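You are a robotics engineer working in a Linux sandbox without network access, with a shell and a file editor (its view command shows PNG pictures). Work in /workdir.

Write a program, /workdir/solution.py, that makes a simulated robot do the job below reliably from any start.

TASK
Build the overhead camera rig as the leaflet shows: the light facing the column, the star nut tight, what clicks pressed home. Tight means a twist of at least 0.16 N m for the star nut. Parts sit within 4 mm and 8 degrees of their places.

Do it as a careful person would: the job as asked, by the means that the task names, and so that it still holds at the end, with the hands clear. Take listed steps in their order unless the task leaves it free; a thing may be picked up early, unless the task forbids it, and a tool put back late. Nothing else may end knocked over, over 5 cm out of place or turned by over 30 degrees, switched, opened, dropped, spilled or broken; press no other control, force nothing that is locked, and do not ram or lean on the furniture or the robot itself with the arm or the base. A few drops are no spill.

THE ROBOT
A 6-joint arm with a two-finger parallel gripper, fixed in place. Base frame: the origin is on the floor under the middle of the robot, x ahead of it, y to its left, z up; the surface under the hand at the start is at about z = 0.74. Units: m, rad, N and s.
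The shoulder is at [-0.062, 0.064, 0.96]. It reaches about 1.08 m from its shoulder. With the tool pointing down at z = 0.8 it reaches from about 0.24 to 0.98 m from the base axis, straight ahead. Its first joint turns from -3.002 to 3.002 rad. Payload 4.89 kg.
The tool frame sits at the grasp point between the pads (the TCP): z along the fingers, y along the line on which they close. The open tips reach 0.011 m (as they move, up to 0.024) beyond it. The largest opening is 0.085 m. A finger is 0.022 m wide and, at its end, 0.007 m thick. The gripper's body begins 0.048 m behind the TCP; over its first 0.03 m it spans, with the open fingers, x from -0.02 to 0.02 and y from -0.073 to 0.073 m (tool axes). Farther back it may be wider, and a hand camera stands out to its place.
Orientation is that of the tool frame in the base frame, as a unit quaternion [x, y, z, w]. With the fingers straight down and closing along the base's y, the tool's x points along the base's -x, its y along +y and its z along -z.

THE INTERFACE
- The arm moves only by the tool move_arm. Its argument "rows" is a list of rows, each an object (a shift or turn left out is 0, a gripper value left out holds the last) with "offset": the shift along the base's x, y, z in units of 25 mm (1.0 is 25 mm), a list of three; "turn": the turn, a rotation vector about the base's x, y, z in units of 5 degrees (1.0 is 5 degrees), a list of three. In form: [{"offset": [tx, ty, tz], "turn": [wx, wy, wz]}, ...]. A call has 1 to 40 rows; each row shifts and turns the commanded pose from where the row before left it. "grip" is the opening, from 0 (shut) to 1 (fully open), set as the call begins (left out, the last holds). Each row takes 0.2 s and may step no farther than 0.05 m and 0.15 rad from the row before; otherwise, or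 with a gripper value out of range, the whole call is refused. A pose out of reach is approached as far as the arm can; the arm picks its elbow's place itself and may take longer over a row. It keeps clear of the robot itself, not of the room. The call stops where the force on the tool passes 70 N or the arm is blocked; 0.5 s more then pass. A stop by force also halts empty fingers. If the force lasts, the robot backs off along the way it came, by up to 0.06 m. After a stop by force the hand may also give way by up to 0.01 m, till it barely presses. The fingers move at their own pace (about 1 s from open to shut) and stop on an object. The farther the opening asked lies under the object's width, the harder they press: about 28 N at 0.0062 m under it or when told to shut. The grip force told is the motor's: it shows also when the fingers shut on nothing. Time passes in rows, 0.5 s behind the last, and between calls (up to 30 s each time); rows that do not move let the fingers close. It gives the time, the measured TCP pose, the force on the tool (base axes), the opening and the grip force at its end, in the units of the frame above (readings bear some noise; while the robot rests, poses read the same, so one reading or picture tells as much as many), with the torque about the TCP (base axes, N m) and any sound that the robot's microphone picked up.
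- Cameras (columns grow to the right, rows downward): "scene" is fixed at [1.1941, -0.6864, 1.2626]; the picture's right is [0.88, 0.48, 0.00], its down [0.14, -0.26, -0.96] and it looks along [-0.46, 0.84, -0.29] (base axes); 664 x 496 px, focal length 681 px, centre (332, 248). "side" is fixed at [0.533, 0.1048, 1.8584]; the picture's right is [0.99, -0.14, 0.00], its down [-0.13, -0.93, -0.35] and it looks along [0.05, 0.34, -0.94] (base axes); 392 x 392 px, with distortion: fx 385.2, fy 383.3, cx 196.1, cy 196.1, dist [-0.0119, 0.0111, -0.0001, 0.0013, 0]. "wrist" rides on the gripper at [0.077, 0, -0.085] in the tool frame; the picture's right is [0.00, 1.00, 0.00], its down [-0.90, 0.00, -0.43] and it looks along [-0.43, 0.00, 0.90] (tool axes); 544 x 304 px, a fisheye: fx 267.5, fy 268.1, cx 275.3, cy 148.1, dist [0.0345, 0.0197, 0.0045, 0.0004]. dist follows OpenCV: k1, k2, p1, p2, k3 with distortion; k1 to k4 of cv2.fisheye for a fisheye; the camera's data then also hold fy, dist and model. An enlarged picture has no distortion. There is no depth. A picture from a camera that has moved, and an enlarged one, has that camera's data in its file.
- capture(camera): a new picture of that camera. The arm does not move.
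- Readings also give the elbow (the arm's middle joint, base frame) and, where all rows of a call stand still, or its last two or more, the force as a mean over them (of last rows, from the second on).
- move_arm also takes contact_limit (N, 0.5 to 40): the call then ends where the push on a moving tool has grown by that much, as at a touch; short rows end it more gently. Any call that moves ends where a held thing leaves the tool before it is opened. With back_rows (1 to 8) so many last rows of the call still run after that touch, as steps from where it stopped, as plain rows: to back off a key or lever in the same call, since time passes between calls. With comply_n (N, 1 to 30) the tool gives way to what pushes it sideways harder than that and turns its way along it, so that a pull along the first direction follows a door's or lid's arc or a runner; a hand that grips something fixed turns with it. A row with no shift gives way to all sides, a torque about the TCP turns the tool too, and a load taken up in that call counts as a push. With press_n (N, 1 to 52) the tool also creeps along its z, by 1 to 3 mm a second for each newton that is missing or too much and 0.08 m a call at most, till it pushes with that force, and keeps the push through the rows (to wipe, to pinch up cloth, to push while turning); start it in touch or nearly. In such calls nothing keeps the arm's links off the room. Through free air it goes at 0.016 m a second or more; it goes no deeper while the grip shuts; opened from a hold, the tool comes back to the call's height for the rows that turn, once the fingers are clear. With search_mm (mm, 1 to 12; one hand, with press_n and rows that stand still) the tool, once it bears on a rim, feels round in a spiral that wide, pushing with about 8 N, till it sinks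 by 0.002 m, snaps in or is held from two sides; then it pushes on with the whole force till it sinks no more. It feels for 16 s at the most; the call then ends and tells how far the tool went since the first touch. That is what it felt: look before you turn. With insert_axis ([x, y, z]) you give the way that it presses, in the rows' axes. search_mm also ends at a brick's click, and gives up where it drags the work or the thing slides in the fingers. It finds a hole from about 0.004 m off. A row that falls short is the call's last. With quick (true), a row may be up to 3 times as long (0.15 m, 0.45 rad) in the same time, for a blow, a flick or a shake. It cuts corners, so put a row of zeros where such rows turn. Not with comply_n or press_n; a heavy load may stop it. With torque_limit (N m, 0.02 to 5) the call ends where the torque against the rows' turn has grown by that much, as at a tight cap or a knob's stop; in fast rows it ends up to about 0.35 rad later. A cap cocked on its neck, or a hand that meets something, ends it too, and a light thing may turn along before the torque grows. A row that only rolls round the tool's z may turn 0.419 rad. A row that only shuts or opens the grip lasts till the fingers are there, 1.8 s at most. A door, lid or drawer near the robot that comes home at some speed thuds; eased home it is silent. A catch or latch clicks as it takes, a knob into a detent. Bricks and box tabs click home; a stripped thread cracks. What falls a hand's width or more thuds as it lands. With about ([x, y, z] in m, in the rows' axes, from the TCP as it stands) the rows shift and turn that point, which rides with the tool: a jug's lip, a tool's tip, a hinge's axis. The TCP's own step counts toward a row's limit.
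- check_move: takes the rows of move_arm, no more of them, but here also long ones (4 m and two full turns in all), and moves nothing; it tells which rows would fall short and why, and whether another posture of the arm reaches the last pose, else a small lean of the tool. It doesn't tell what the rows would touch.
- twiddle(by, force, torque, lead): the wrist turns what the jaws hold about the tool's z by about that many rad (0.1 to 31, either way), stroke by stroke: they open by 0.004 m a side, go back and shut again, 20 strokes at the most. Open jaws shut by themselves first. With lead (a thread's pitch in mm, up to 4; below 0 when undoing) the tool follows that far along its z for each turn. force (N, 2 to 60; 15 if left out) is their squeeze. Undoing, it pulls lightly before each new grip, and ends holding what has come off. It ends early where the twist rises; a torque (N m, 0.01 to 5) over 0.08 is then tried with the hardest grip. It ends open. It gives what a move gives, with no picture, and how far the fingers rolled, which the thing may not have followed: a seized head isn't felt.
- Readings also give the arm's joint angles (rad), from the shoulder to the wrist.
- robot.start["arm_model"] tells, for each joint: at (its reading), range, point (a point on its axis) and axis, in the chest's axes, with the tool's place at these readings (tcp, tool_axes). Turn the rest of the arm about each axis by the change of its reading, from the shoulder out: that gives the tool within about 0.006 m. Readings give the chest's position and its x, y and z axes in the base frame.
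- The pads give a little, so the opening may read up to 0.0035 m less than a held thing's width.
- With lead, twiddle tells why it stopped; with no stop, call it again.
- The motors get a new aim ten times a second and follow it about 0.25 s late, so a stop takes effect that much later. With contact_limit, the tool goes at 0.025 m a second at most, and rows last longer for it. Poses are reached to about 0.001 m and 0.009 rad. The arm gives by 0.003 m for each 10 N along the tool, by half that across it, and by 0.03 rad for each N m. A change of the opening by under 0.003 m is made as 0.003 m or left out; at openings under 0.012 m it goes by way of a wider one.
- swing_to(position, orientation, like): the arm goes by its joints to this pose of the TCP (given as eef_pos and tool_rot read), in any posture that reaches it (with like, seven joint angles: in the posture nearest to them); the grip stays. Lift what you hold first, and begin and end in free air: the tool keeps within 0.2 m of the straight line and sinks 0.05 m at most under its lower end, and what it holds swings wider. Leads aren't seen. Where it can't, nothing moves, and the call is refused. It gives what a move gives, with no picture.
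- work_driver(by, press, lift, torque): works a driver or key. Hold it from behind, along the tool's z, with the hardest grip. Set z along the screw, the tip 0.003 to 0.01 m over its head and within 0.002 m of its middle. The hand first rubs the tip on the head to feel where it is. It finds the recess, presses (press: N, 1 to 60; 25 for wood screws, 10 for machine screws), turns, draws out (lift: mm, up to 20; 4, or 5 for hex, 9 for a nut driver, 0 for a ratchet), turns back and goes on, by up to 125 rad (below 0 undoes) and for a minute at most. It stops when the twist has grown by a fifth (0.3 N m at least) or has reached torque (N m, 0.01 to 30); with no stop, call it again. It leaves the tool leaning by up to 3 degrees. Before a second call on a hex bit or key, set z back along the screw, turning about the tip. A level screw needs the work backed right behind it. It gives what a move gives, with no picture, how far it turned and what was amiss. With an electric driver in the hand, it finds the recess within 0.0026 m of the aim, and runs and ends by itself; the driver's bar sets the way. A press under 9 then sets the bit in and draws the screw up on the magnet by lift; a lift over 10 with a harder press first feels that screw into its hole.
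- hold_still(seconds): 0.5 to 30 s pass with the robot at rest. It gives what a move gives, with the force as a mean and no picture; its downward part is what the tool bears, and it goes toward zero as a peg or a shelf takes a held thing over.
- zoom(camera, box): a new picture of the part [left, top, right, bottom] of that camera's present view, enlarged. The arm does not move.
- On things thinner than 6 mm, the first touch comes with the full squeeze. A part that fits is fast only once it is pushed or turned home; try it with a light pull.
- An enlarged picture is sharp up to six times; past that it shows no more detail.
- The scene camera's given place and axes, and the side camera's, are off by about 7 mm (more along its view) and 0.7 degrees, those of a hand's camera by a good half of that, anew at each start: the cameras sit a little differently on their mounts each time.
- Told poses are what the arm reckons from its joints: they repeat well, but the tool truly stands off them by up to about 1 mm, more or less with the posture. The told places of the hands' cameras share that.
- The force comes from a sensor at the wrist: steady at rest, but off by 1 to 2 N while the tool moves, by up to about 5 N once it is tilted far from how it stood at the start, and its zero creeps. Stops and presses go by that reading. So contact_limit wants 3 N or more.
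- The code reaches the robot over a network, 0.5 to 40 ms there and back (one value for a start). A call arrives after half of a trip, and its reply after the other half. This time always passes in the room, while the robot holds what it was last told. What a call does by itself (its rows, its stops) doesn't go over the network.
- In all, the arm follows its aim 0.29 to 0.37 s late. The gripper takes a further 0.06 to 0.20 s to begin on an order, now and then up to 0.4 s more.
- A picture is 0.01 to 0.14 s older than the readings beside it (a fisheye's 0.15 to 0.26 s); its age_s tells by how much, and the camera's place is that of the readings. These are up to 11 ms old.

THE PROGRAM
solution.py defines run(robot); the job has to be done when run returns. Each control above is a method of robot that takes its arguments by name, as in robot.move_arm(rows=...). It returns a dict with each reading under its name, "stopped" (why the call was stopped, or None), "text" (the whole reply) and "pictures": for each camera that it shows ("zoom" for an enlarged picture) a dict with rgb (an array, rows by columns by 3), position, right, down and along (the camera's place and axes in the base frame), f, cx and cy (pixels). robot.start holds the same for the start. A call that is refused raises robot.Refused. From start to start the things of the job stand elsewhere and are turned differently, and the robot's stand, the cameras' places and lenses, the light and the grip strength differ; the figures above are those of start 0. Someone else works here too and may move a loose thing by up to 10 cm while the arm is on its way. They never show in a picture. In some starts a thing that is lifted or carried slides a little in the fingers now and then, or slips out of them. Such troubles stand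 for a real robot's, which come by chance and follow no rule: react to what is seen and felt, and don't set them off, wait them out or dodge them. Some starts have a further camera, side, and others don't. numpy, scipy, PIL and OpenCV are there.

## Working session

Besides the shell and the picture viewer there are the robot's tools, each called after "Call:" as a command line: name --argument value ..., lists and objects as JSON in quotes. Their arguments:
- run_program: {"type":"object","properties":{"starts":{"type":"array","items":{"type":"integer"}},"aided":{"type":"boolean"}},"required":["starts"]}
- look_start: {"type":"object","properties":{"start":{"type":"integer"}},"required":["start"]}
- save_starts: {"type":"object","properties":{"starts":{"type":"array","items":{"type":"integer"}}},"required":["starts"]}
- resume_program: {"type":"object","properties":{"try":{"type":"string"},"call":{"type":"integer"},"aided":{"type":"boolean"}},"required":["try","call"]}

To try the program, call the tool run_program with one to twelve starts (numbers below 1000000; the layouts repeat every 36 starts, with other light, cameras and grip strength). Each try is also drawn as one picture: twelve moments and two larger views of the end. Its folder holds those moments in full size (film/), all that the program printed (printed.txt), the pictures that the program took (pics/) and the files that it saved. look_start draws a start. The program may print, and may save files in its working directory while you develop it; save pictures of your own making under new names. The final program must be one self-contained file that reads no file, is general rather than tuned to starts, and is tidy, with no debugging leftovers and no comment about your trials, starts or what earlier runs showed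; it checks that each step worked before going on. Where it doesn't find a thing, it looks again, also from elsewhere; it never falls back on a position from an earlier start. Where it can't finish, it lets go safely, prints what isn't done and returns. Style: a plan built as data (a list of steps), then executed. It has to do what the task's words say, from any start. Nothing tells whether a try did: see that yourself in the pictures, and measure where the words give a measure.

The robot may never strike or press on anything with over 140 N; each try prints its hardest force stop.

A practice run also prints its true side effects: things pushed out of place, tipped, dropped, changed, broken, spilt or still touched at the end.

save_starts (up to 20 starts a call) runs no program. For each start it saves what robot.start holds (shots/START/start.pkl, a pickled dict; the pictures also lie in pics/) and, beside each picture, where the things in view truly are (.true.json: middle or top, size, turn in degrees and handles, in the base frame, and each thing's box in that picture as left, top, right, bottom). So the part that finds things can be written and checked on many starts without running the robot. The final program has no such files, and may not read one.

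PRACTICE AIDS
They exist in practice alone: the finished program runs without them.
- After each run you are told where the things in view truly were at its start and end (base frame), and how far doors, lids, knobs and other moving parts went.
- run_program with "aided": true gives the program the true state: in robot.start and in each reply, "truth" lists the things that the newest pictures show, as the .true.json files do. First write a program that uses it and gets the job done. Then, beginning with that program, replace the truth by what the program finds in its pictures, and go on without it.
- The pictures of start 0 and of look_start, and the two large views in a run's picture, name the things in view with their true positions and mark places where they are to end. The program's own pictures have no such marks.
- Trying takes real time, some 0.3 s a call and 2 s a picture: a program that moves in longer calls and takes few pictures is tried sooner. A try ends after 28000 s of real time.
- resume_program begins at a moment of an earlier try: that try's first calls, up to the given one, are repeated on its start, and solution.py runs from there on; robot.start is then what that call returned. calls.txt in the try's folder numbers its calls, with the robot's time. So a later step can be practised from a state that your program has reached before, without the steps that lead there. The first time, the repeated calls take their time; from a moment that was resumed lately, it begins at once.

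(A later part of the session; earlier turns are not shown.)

View /tmp/m.png

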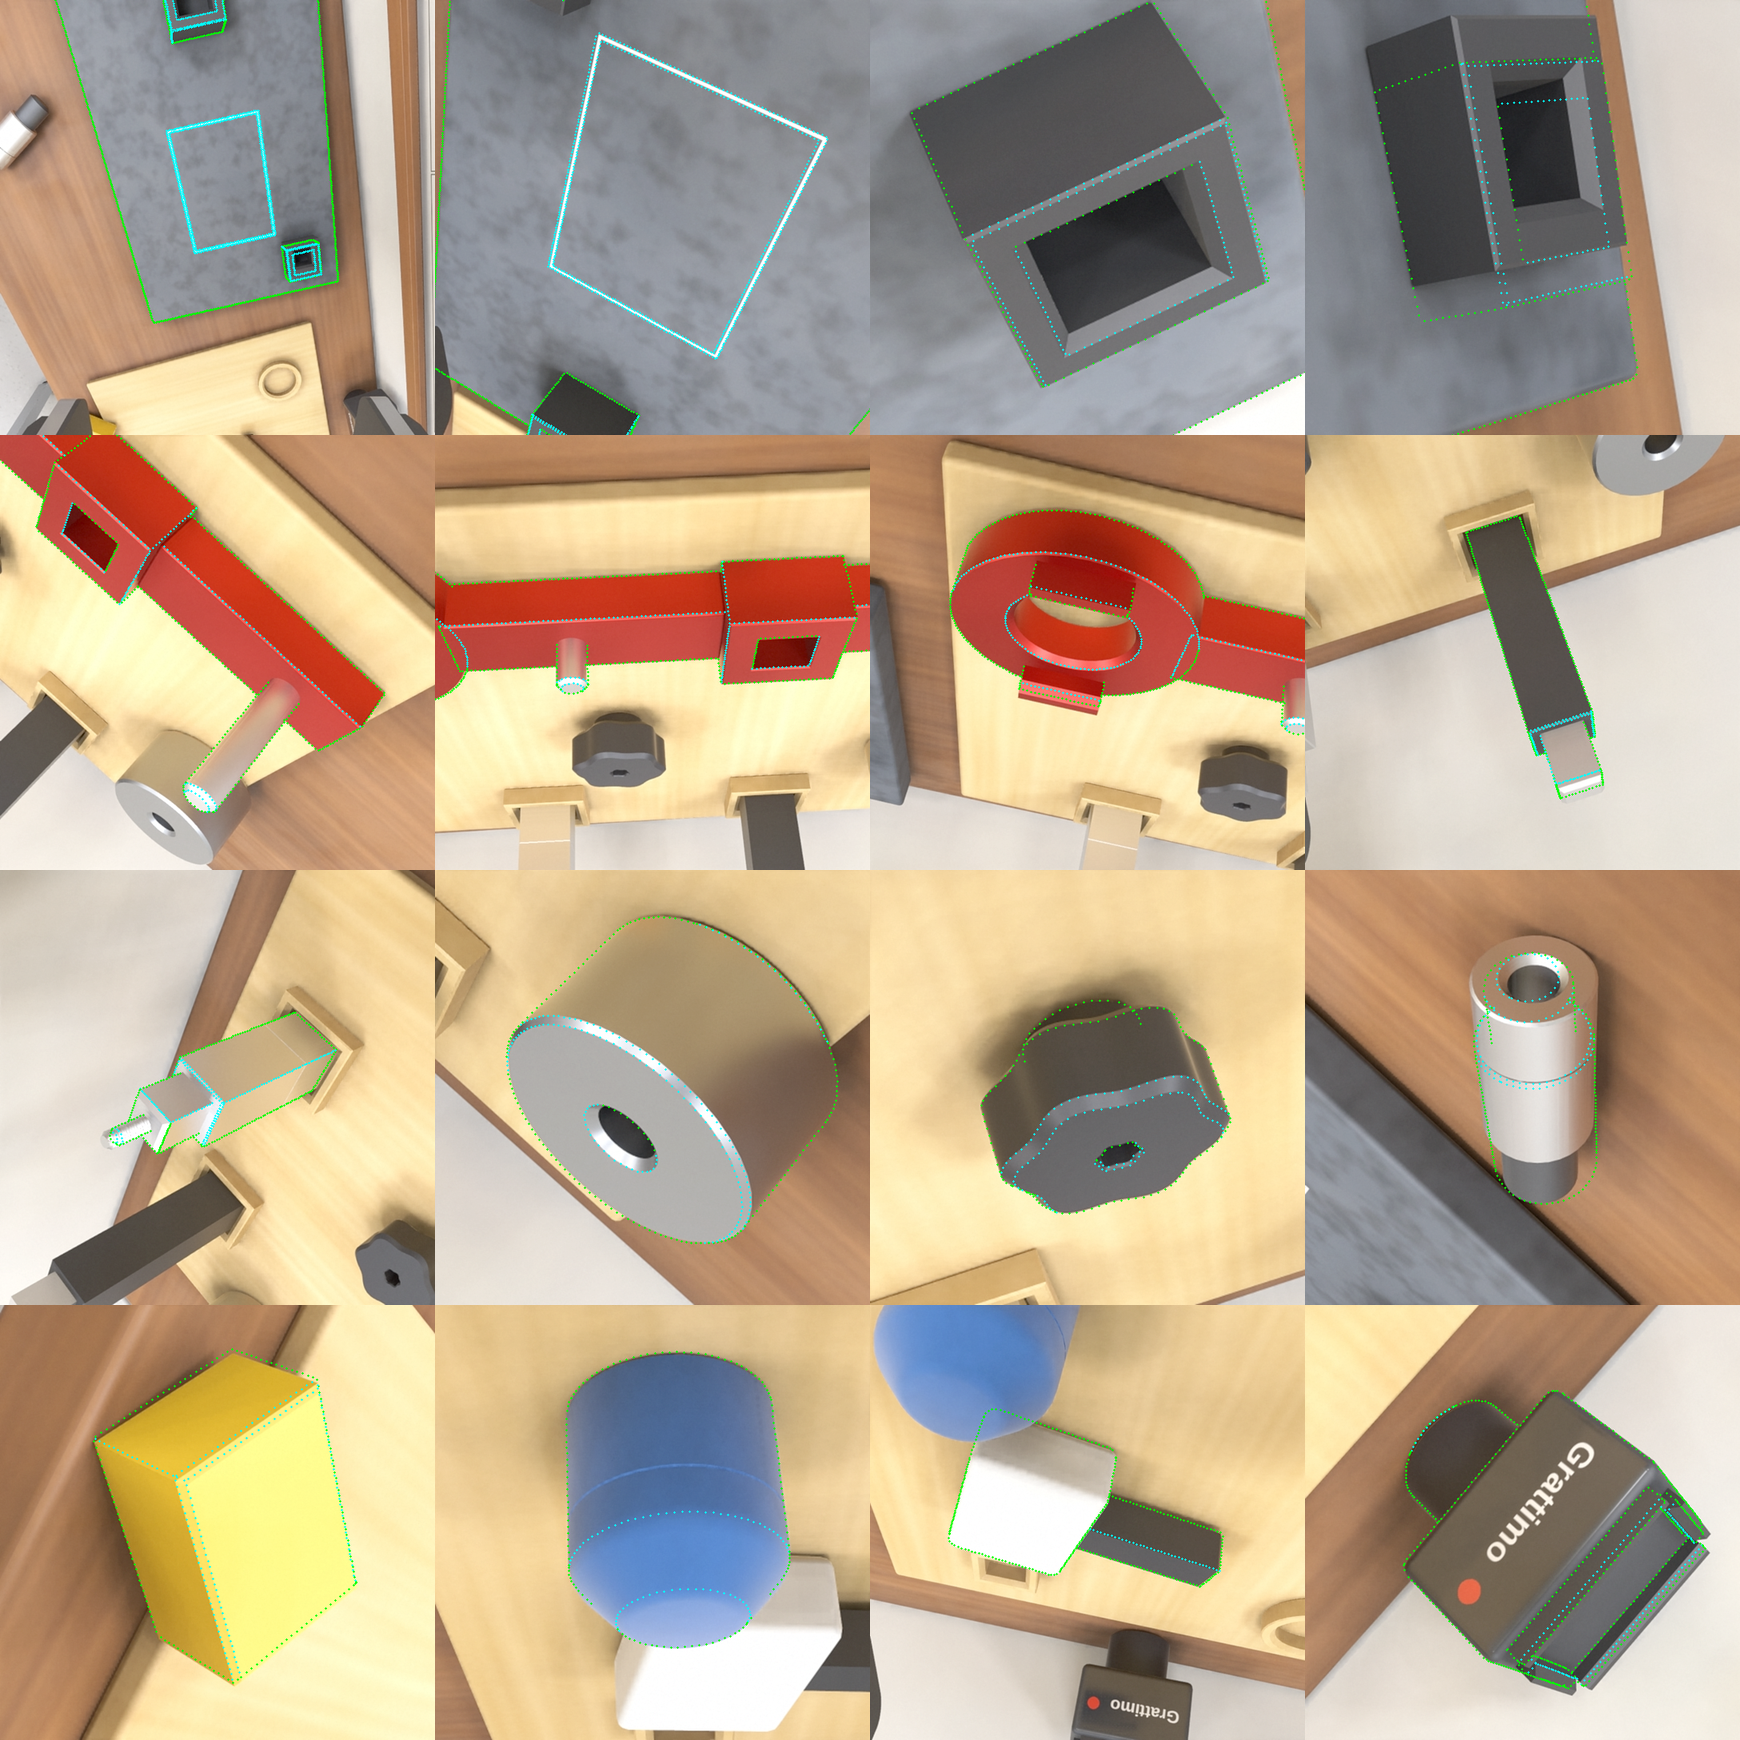

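```bash
cd /workdir && ls -la . dev runs && cat dev/head.py dev/a_geo.py dev/b_arm.py
```

```text
.:
total 56
drwxr-xr-x  7 agent agent  4096 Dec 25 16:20 .
drwxr-xr-x 22 root  root   4096 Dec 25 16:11 ..
drwxr-xr-x  2 agent agent  4096 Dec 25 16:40 dev
-rw-r--r--  1 agent agent   722 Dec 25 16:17 mont.py
drwxr-xr-x  2 agent agent  4096 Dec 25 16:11 pics
drwxr-xr-x  9 agent agent  4096 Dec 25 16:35 runs
drwxr-xr-x 22 agent agent  4096 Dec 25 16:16 shots
-rw-r--r--  1 agent agent 12848 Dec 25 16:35 solution.py
drwxr-xr-x  3 agent agent  4096 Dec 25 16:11 start0
-rw-r--r--  1 agent agent   731 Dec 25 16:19 t2.py
-rw-r--r--  1 agent agent   681 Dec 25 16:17 tl.py

dev:
total 72
drwxr-xr-x 2 agent agent 4096 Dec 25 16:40 .
drwxr-xr-x 7 agent agent 4096 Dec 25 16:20 ..
-rw-r--r-- 1 agent agent 2048 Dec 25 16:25 a_geo.py
-rw-r--r-- 1 agent agent 4923 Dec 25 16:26 b_arm.py
-rw-r--r-- 1 agent agent 7186 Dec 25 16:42 c_shape.py
-rw-r--r-- 1 agent agent  821 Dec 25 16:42 fd2.py
-rw-r--r-- 1 agent agent 8875 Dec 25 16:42 fitdims.py
-rw-r--r-- 1 agent agent   94 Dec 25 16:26 head.py
-rw-r--r-- 1 agent agent  826 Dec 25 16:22 k0.py
-rw-r--r-- 1 agent agent 1820 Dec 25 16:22 ortho.py
-rw-r--r-- 1 agent agent  985 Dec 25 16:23 v1.py
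-rw-r--r-- 1 agent agent  962 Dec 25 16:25 v2.py
-rw-r--r-- 1 agent agent 3772 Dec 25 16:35 x1.py
-rw-r--r-- 1 agent agent 2496 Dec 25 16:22 xbase.py

runs:
total 36
drwxr-xr-x 9 agent agent 4096 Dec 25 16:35 .
drwxr-xr-x 7 agent agent 4096 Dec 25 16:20 ..
drwxr-xr-x 4 agent agent 4096 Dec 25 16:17 002_start0
drwxr-xr-x 4 agent agent 4096 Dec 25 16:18 003_start6
drwxr-xr-x 4 agent agent 4096 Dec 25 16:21 004_start0
drwxr-xr-x 4 agent agent 4096 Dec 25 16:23 005_start4
drwxr-xr-x 4 agent agent 4096 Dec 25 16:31 006_start4
drwxr-xr-x 4 agent agent 4096 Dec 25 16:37 007_start18
drwxr-xr-x 4 agent agent 4096 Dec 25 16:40 007_start4
import time,pickle
import numpy as np
import cv2
from scipy.spatial.transform import Rotation
# ---------------------------------------------------------------- geometry

MM = 0.001
X, Y, Z = np.eye(3)


def unit(v):
    v = np.asarray(v, float)
    return v / (np.linalg.norm(v, axis=-1, keepdims=True) + 1e-12)


def pose(rot=None, at=(0, 0, 0)):
    """4x4 transform(s) from rotation matrices and positions."""
    rot, at = np.eye(3) if rot is None else np.asarray(rot), np.asarray(at, float)
    T = np.zeros(np.broadcast_shapes(rot.shape[:-2], at.shape[:-1]) + (4, 4))
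    T[..., :3, :3], T[..., :3, 3], T[..., 3, 3] = rot, at, 1
    return T


def spin(axis, angle):
    """Rotation matrix (or matrices) about an axis."""
    vec = np.asarray(angle, float)[..., None] * np.asarray(axis, float)
    return Rotation.from_rotvec(vec.reshape(-1, 3)).as_matrix().reshape(vec.shape[:-1] + (3, 3))


def turned(axis, degrees):
    return pose(spin(axis, np.radians(degrees)))


def shifted(T, offset):
    T = np.array(T)
    T[..., :3, 3] += offset
    return T


def inv(T):
    rot = np.swapaxes(T[..., :3, :3], -1, -2)
    return pose(rot, -np.einsum('...ij,...j->...i', rot, T[..., :3, 3]))


def carry(T, points):
    """Points (n, 3) through one transform, or through a stack of them."""
    return points @ np.swapaxes(T[..., :3, :3], -1, -2) + T[..., None, :3, 3]


def rotvec(rot):
    return Rotation.from_matrix(rot).as_rotvec()


def nudged(T, step):
    """T moved by a small step (shift, turn) given in its own axes."""
    return T @ pose(Rotation.from_rotvec(step[3:]).as_matrix(), step[:3])


def apart(A, B):
    """Distance and angle between two poses."""
    return np.linalg.norm(A[:3, 3] - B[:3, 3]), np.linalg.norm(rotvec(A[:3, :3] @ B[:3, :3].T))


def frame(z, x_hint):
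    """Rotation with the given z axis and its x axis as near the hint as it can be."""
    z = unit(z)
    x = unit(x_hint - z * np.sum(z * x_hint, axis=-1, keepdims=True))
    return np.stack(np.broadcast_arrays(x, np.cross(z, x), z), axis=-1)


def angle_between(a, b):
    return np.arccos(np.clip(np.sum(unit(a) * unit(b), axis=-1), -1, 1))

# ---------------------------------------------------------------- the arm

UPPER_ARM, FOREARM, WRIST_SIDE, WRIST_STEP, HAND_LENGTH = 0.425, 0.392, 0.134, 0.100, 0.242
TOOL_AT_ZERO = np.array([[-1., 0, 0], [0, 0, 1], [0, 1, 0]])
FULL_OPENING = 0.085


def tip_reach(opening):
    """How far the finger tips stand beyond the TCP at an opening."""
    return 0.024 - 0.05715 + np.sqrt(0.05715 ** 2 - np.maximum(np.asarray(opening) / 2 - 0.0062, 0) ** 2)


def finger_balls(opening):
    """The fingers and their links as balls (x, y, z, radius) in the tool frame."""
    half, tip = opening / 2 / MM, tip_reach(opening) / MM
    balls = [(x, half + 3.5, tip - z, 3.5) for x in (-8, 0, 8) for z in (3, 9, 16, 24, 32)]
    balls += [(x, half + 9.5, tip - z, 4.5) for x in (-3.5, 3.5) for z in (10, 17, 25, 33)]
    balls += [(x, half + y, tip - z, 8) for x in (-7, 7) for y, z in ((9, 44), (25, 51))]
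    knee, hip = np.array([half + 25, tip - 51]), np.array([55 + half * 0.28, -65 - half * 0.55])
    balls += [(x, *(knee + (hip - knee) * t), 9) for x in (-10, 10) for t in (0.35, 0.7, 1)]
    balls += [(x, 13 + (half - 4) * t, -78 + (tip + 34) * t, 8) for x in (-11, 11) for t in (0.4, 0.7)]
    balls = np.array(balls) * MM
    return np.vstack([balls, balls * (1, -1, 1, 1)])


HAND_BALLS = MM * np.array(
    [(0, y, -66, 17) for y in (-14, 0, 14)] + [(0, y, -87, 22) for y in (-40, -20, 0, 20, 40)]
    + [(0, 0, z, 41) for z in range(-125, -270, -20)]
    + [(-42, 0, z, 20) for z in (-98, -112)] + [(83, 0, -102, 23), (58, 0, -117, 12)])


class Arm:
    """Closed-form kinematics of the six joints."""

    def __init__(self, start):
        model = start['arm_model']
        self.base = np.add(start['chest position'], model['point'][0])
        self.low, self.high = np.delete(model['range'], 2, axis=0).T

    def links(self, q):
        """Tool pose, and the elbow, the two wrist points and the sideways axis."""
        q = np.asarray(q)
        heading, bend = spin(Z, q[..., 0]), q[..., 1] + q[..., 2]
        ahead, side = heading[..., 0], heading[..., 1]
        elbow = self.base + UPPER_ARM * (np.sin(q[..., 1:2]) * ahead + np.cos(q[..., 1:2]) * Z)
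        wrist = elbow + FOREARM * (np.sin(bend)[..., None] * ahead + np.cos(bend)[..., None] * Z)
        pitched = heading @ spin(Y, bend - q[..., 3])
        centre = wrist + WRIST_SIDE * side + WRIST_STEP * pitched[..., 0]
        rot = pitched @ spin(X, -q[..., 4]) @ spin(Y, q[..., 5]) @ TOOL_AT_ZERO
        return pose(rot, centre + HAND_LENGTH * rot[..., 2]), elbow, wrist, centre, side

    def tool(self, q):
        return self.links(q)[0]

    def joints(self, T, flip):
        """Joint angles for tool poses with the wrist on one side (flip = 1 or -1); NaN out of reach."""
        w = T[..., :3, 3] - HAND_LENGTH * T[..., :3, 2] - self.base
        radius = np.hypot(w[..., 0], w[..., 1])
        with np.errstate(invalid='ignore'):
            q0 = np.arctan2(w[..., 1], w[..., 0]) - np.arcsin(WRIST_SIDE / radius)
            M = spin(Z, -np.nan_to_num(q0)) @ T[..., :3, :3] @ TOOL_AT_ZERO.T
            q4 = flip * np.arccos(np.clip(M[..., 1, 1], -1, 1))
            pitch = np.arctan2(-flip * M[..., 0, 1], -flip * M[..., 2, 1])
            q5 = np.arctan2(-flip * M[..., 1, 0], flip * M[..., 1, 2])
            out = np.sqrt(radius ** 2 - WRIST_SIDE ** 2) - WRIST_STEP * np.cos(pitch)
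            up = w[..., 2] + WRIST_STEP * np.sin(pitch)
            q2 = np.arccos((out ** 2 + up ** 2 - UPPER_ARM ** 2 - FOREARM ** 2) / (2 * UPPER_ARM * FOREARM))
            q1 = np.arctan2(out, up) - np.arctan2(FOREARM * np.sin(q2), UPPER_ARM + FOREARM * np.cos(q2))
            q3 = (q1 + q2 - pitch - self.low[3] + 0.1) % (2 * np.pi) + self.low[3] - 0.1
        return np.stack([q0, q1, q2, q3, q4, q5], axis=-1)

    def slack(self, q):
        """How far a posture is from joint ends and from singular postures (rad); negative if it cannot be used."""
        ends = np.minimum(q - self.low, self.high - q).min(axis=-1) - 0.03
        straight = np.minimum(q[..., 2] - 0.25, np.abs(np.sin(q[..., 4])) - 0.25)
        return np.nan_to_num(np.minimum(ends, straight), nan=-1)

    def balls(self, q):
        """Balls (..., n, 4) that cover the forearm, the wrist and the hand's body."""
        T, elbow, wrist, centre, side = self.links(q)
        corner = wrist + WRIST_SIDE * side
        chain = [(elbow + (wrist - elbow) * t, 0.062 - 0.015 * t) for t in np.linspace(0, 1, 9)]
        chain += [(wrist + side * s, 0.047) for s in (-0.035, 0.035, 0.07, 0.1)]
        chain += [(corner + (centre - corner) * t, 0.047) for t in (-0.25, 0.1, 0.45, 0.75)]
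        centres = np.concatenate([np.stack([c for c, _ in chain], axis=-2), carry(T, HAND_BALLS[:, :3])], axis=-2)
        radii = np.r_[[r for _, r in chain], HAND_BALLS[:, 3]]
        return np.concatenate([centres, np.broadcast_to(radii[:, None], centres.shape[:-1] + (1,))], axis=-1)
```

```bash
cd /workdir && cat dev/c_shape.py dev/x1.py dev/ortho.py tl.py
```

```text
# ---------------------------------------------------------------- shapes

class Solids:
    """Boxes and upright cylinders, each with its own pose, for distances and lines of sight."""

    def __init__(self, poses=(), halves=(), rounds=()):
        self.poses, self.halves = np.reshape(poses, (-1, 4, 4)), np.reshape(halves, (-1, 3))
        self.rounds = np.asarray(rounds, bool)

    @staticmethod
    def box(low, high):
        low, high = np.asarray(low, float), np.asarray(high, float)
        return Solids(pose(None, (low + high) / 2), (high - low) / 2, [False])

    def __add__(self, other):
        return Solids(*(np.concatenate([getattr(self, k), getattr(other, k)]) for k in ('poses', 'halves', 'rounds')))

    def at(self, T):
        return Solids(T @ self.poses, self.halves, self.rounds)

    def grown(self, margin):
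        return Solids(self.poses, self.halves + margin, self.rounds)

    def distance(self, points, reach=0.1):
        """Signed distance of points (..., 3) to the nearest solid, capped at reach."""
        flat = points.reshape(-1, 3)
        nearest = np.full(len(flat), reach)
        low, high = flat.min(axis=0) - reach, flat.max(axis=0) + reach
        for T, half, is_round in zip(self.poses, self.halves, self.rounds):
            span = np.abs(T[:3, :3]) @ half
            if (T[:3, 3] - span > high).any() or (T[:3, 3] + span < low).any():
                continue
            x, y, z = np.abs(T[:3, :3].T @ flat.T - (T[:3, 3] @ T[:3, :3])[:, None])
            a, c = (np.hypot(x, y) if is_round else x) - half[0], z - half[2]
            b = np.full_like(a, -1) if is_round else y - half[1]
            outside = np.sqrt(np.maximum(a, 0) ** 2 + np.maximum(b, 0) ** 2 + np.maximum(c, 0) ** 2)
            np.minimum(nearest, outside + np.minimum(np.maximum(np.maximum(a, b), c), 0), out=nearest)
        return nearest.reshape(points.shape[:-1])

    def hide(self, points, eye):
        """Which points (n, 3) are hidden from the eye."""
        if not len(self.poses) or not len(points):
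            return np.zeros(len(points), bool)
        back = inv(self.poses)
        start = carry(back, points)
        ray = carry(back, eye[None]) - start
        ray[np.abs(ray) < 1e-9] = 1e-9
        a, b = (-self.halves[:, None] - start) / ray, (self.halves[:, None] - start) / ray
        enter, leave = np.minimum(a, b).max(axis=-1), np.maximum(a, b).min(axis=-1)
        if self.rounds.any():
            s, r = start[self.rounds, :, :2], ray[self.rounds, :, :2]
            rr = (r * r).sum(axis=-1)
            middle = -(s * r).sum(axis=-1) / rr
            square = middle ** 2 - ((s * s).sum(axis=-1) - self.halves[self.rounds, :1] ** 2) / rr
            chord = np.where(square > 0, np.sqrt(np.abs(square)), -1)
            enter[self.rounds] = np.maximum(enter[self.rounds], middle - chord)
            leave[self.rounds] = np.minimum(leave[self.rounds], middle + chord)
        return (np.maximum(enter, 0) < np.minimum(leave, 1)).any(axis=0)


def oblong(length, width, radius=0):
    """Outline of a rectangle, as a function of how far it is drawn in."""
    corners = np.array([(1, 1), (-1, 1), (-1, -1), (1, -1)])
    if not radius:
        return lambda inset: corners * (np.array([length, width]) / 2 - inset)
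    a = np.radians(np.arange(4)[:, None] * 90 + np.linspace(0, 90, 5)).ravel()
    centres = np.repeat(corners * (np.array([length, width]) / 2 - radius), 5, axis=0)
    return lambda inset: centres + max(radius - inset, 0.01) * np.c_[np.cos(a), np.sin(a)]


def disc(diameter, lobe=0):
    """Outline of a circle or, with lobes, of a six-pointed star knob."""
    a = np.linspace(0, 2 * np.pi, 72 if lobe else 40, endpoint=False)
    return lambda inset: (diameter / 2 - inset + lobe * (np.cos(6 * a) - 1))[:, None] * np.c_[np.cos(a), np.sin(a)]


def straight(bottom, top, bevel_bottom=0, bevel_top=0):
    """Profile [(inset, z)] of a straight piece with bevelled ends."""
    return ([(bevel_bottom, bottom)] if bevel_bottom else []) + [(0, bottom + abs(bevel_bottom))] \
        + [(0, top - abs(bevel_top))] + ([(bevel_top, top)] if bevel_top else [])


def rounded(bottom, top, radius):
    """Profile of a piece with rounded ends."""
    arc = [(radius * (1 - np.sin(a)), radius * (1 - np.cos(a))) for a in np.linspace(0, np.pi / 2, 5)]
    return [(i, bottom + z) for i, z in arc] + [(i, top - z) for i, z in arc[::-1]]


def sweep(outline, profile, at):
    """An outline drawn along a profile, both in mm: its rings of corners and the normals of its faces."""
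    rings = MM * np.array([np.c_[outline(inset) + at, np.full(len(outline(0)), z)] for inset, z in profile])
    along = np.roll(rings, -1, axis=1) - rings
    return rings, unit(np.cross(along[:-1] + along[1:], rings[1:] - rings[:-1]))


def ring_edges(rings, below, above, lift, bright=0):
    """Edges as rows of: both ends, both faces' normals, a step into free air, the bright side if known."""
    fields = np.broadcast_arrays(rings, np.roll(rings, -1, axis=1), below, above, lift, bright)
    return np.stack(fields, axis=2).reshape(-1, 6, 3)


class Piece:
    """A solid piece of one colour."""

    def __init__(self, colour, outline, profile, at=(0, 0)):
        self.colour = colour
        self.rings, self.faces = rings, faces = sweep(outline, profile, at)
        cap = np.broadcast_to(Z, faces[:1].shape)
        below, above, beside = np.concatenate([-cap, faces]), np.concatenate([faces, cap]), np.roll(faces, 1, axis=1)
        upright = np.stack([rings[:-1], rings[1:], beside, faces, unit(beside + faces) * MM, 0 * faces], axis=2)
        self.edges = np.concatenate([ring_edges(rings, below, above, unit(below + above) * MM), upright.reshape(-1, 6, 3)])
        low, high = rings.min(axis=(0, 1)), rings.max(axis=(0, 1))
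        radii = np.linalg.norm(outline(0), axis=1) * MM
        is_round = len(radii) > 20
        half = np.r_[[radii.max()] * 2, (high - low)[2] / 2] if is_round else (high - low) / 2
        self.solid = Solids(pose(None, (low + high) / 2), half, [is_round])
        self.core = Solids(self.solid.poses, half - 0.2 * MM - is_round * np.ptp(radii) * (X + Y), [is_round])
        cut = max(inset for inset, _ in profile) * MM
        self.core.halves -= 0.45 * cut * np.array([1, 1, 0.3])


class Mouth:
    """The rim of a hole that opens upward (way = 1) or downward (way = -1) at height z."""
    colour = None

    def __init__(self, outline, z, bevel=0, at=(0, 0), way=1):
        profile = [(0, z - way * (bevel + 1)), (0, z - way * bevel)] + ([(-bevel, z)] if bevel else [])
        rings, faces = sweep(outline, profile, at)
        faces = np.concatenate([-way * faces, np.broadcast_to(way * Z, faces[:1].shape)])
        self.edges = ring_edges(rings[1:], faces[:-1], faces[1:], Z * ((z + way) * MM - rings[1:, :, 2:]))


class Line:
    """A bright line drawn on a level face."""
    colour = None

    def __init__(self, outline, z, width, at=(0, 0)):
        rings, outward = sweep(outline, [(0, z), (0, z + 1)], at)
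        rings = sweep(outline, [(-width / 2, z), (width / 2, z)], at)[0]
        self.edges = ring_edges(rings, Z, Z, Z * MM, np.concatenate([-outward, outward]))

def sdf(points,T,half,rnd=False):
    p=np.abs((points-T[:3,3])@T[:3,:3])
    d=np.stack([np.hypot(p[...,0],p[...,1])-half[0],p[...,2]-half[2]],-1) if rnd else p-half
    return np.linalg.norm(np.maximum(d,0),axis=-1)+np.minimum(d.max(-1),0)
CAM=pose(np.array([[0,1,0],unit([-0.9026,0,-0.4305]),unit([-0.4305,0,0.9026])]).T,[0.077,0,-0.085])
class Ex:
    def __init__(s,robot,leaflet,yaw):
        s.r=robot;s.arm=Arm(robot.start);s.q=np.delete(robot.start['joint angles'],2);s.log=[];s.w=0.085
        s.S=S=pose(spin(Z,np.radians(yaw)),[leaflet[0],leaflet[1],0.74])
        s.truth={t['name']:t for t in robot.start['truth']}
        def B(lo,hi): lo,hi=np.array(lo),np.array(hi); return (S@pose(None,(lo+hi)/2),(hi-lo)/2)
        s.obs=[B([-2,0.02,-1],[2,1,2]),B([-.49,-.32,-.1],[.49,.1,.01]),B([-.24,-.05,.13],[.24,.1,.2]),B([-.24,-.03,.13],[.24,.1,.5]),B([.49,-.8,-.1],[2,.1,0]),B([-2,-.8,-.1],[-.49,.1,0]),B([.63,-.8,0],[2,.1,.3]),B([-2,-.8,0],[-.65,.1,.3])]
        for n,t in s.truth.items():
            if n=='leaflet':continue
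            h=np.array(t['size'])/2
            if t['tilt']>30: h=np.array([h.max(),h.max(),(t['foot_top_z'][1]-t['foot_top_z'][0])/2])
            s.obs.append((pose(spin(Z,np.radians(t['yaw'])),t['centre']),h))
        s.rng=np.random.default_rng(0);s.wrist=robot.start['pictures']['wrist'];s.last=robot.start
    def clear(s,q):
        b=s.arm.balls(q);F=finger_balls(s.w);T=s.arm.tool(q)
        P=np.concatenate([b[...,:3],carry(T,F[:,:3])],-2);r=np.r_[b[0,:,3],F[:,3]]
        return np.min([(sdf(P,T_,h)-r).min(-1) for T_,h in s.obs],0)
    def free(s,a,b):
        n=int(np.abs(b-a).max()/0.03)+2
        return s.clear(np.linspace(a,b,n)).min()>0.012
    def goto(s,q):
        path=None
        if s.free(s.q,q): path=[q]
        else:
            for k in range(300):
                via=(s.q+q)/2+s.rng.normal(size=6)*[.1,.2,.2,.2,.2,.1]*(1+k/100)+[0,-.2,0,0,0,0]
                if s.arm.slack(via)>0 and s.free(s.q,via) and s.free(via,q): path=[via,q];break
        if path is None: print('no path');return False
        for p in path:
            T=s.arm.tool(p);t=time.time()
            try: r=s.r.swing_to(position=list(T[:3,3]),orientation=list(Rotation.from_matrix(T[:3,:3]).as_quat()),like=list(np.insert(p,2,0)))
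            except s.r.Refused as e: print('refused',e);return False
            t0=s.last['time_s'];d=np.abs(p-s.q).max()
            s.last=r;s.q=np.delete(r['joint angles'],2)

        return True
    def view(s,target,dirv,dist,size,tag):
        best=None
        rolls=np.radians(np.arange(0,360,15))
        C=pose(frame(dirv,X+0.01*Y)@spin(Z,rolls))
        Cs=[]
        for up in (0,0.25,0.45):
            c=C@pose(spin(X,-up)); c[:,:3,3]=target-unit(dirv)*dist; Cs.append(c)
        T=np.concatenate(Cs)@inv(CAM); q=s.arm.joints(T,1); ok=s.arm.slack(q)>0
        if not ok.any(): print('unreachable',tag);return
        q=q[ok];c=s.clear(q);q=q[c>0.02]
        if not len(q): print('blocked',tag);return
        q=q[np.argmin(np.abs(q-s.q).sum(1))]
        if not s.goto(q): return
        s.last=s.r.hold_still(seconds=0.5);s.q=np.delete(s.last["joint angles"],2)
        s.zoom_at(target,size,tag)
    def zoom_at(s,target,size,tag):
        C=s.arm.tool(s.q)@CAM; p=carry(inv(C),np.array([target]))[0]
        th=np.arctan2(np.hypot(p[0],p[1]),p[2]);k=s.wrist['dist'];td=th*(1+k[0]*th**2+k[1]*th**4)
        uv=unit(p[:2])*td*267.5+[275.3,148.1];h=max(size/2/np.linalg.norm(p)*267.5,40)
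        r=s.r.zoom(camera='wrist',box=[int(uv[0]-h),int(max(uv[1]-h,0)),int(uv[0]+h),int(uv[1]+h)])
        s.log.append(dict(tag=tag,pic=r['pictures']['zoom'],last={k:v for k,v in s.last.items() if k!='pictures'},truth=r.get('truth')))
    def save(s): pickle.dump(s.log,open('log.pkl','wb'))
import pickle,numpy as np,cv2,json,glob,sys
from PIL import Image
def project(pic,P):
    d=P-np.array(pic['position']); x=d@np.array(pic['right']);y=d@np.array(pic['down']);z=d@np.array(pic['along'])
    a,b=x/z,y/z; m=pic.get('model')
    if m=='fisheye':
        r=np.hypot(a,b)+1e-12;t=np.arctan(r);k=pic['dist'];td=t*(1+k[0]*t**2+k[1]*t**4+k[2]*t**6+k[3]*t**8);a,b=a*td/r,b*td/r
    elif m=='radial':
        k=pic['dist'];r2=a*a+b*b;g=1+k[0]*r2+k[1]*r2*r2;a,b=a*g,b*g
    u=pic['f']*a+pic['cx'];v=pic.get('fy',pic['f'])*b+pic['cy']
    u[z<=0]=-1e4
    return u,v
def truth(s):
    d={}
    for f in glob.glob(f'shots/{s}/pics/*.true.json'):
        for t in json.load(open(f))['things']: d[t['name']]=t
    return d
if __name__=='__main__':
    ims=[]
    for s in range(20):
        T=truth(s)
        if 'leaflet' not in T: continue
        L=T['leaflet']; print(s,L)
        a=np.radians(L['yaw']);ex=np.array([np.cos(a),np.sin(a),0]);ey=np.array([-np.sin(a),np.cos(a),0])
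        c=np.array(L['centre']);c[2]=0.74
        for n,t in T.items():
            if n in('slate stand','column board','camera board'):
                q=np.array(t['centre'])-c; print('    ',n,round(q@ex,3),round(q@ey,3),t['size'],t['yaw']-L['yaw'])
        print('   base',round(-c@ex,3),round(-c@ey,3))
        d=pickle.load(open(f'shots/{s}/start.pkl','rb'))
        X,Y=np.meshgrid(np.arange(-0.7,0.7,0.002),np.arange(0.15,-0.5,-0.002))
        P=c+X[...,None]*ex+Y[...,None]*ey
        pic=d['pictures']['side'];u,v=project(pic,P)
        im=cv2.remap(pic['rgb'],u.astype('f4'),v.astype('f4'),cv2.INTER_LINEAR)
        for x in range(0,700,50): im[:,x]=im[:,x]//2
        for y in range(25,325,50): im[y]=im[y]//2
        ims.append(Image.fromarray(im))
    sys.path.insert(0,'.');from mont import mont; mont(ims,'/tmp/m.png',2)
import json,glob,collections
T={}
for s in range(20):
    d={}
    for f in glob.glob(f'shots/{s}/pics/*.true.json'):
        for t in json.load(open(f))['things']: d[t['name']]=t
    T[s]=d
names=['slate stand','column board','black column','silver column','red boom','star nut','counterweight','small camera','battery pack','microphone','foam windscreen','video light']
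for n in names:
    print(n)
    for s in T:
        t=T[s].get(n)
        if t: print('  ',s,t['centre'],t['size'],t['yaw'],t['tilt'],t['foot_top_z'], {k:v for k,v in t.items() if k not in('name','centre','size','yaw','tilt','foot_top_z','box')} or '')
print(collections.Counter(n for s in T for n in T[s]))
```

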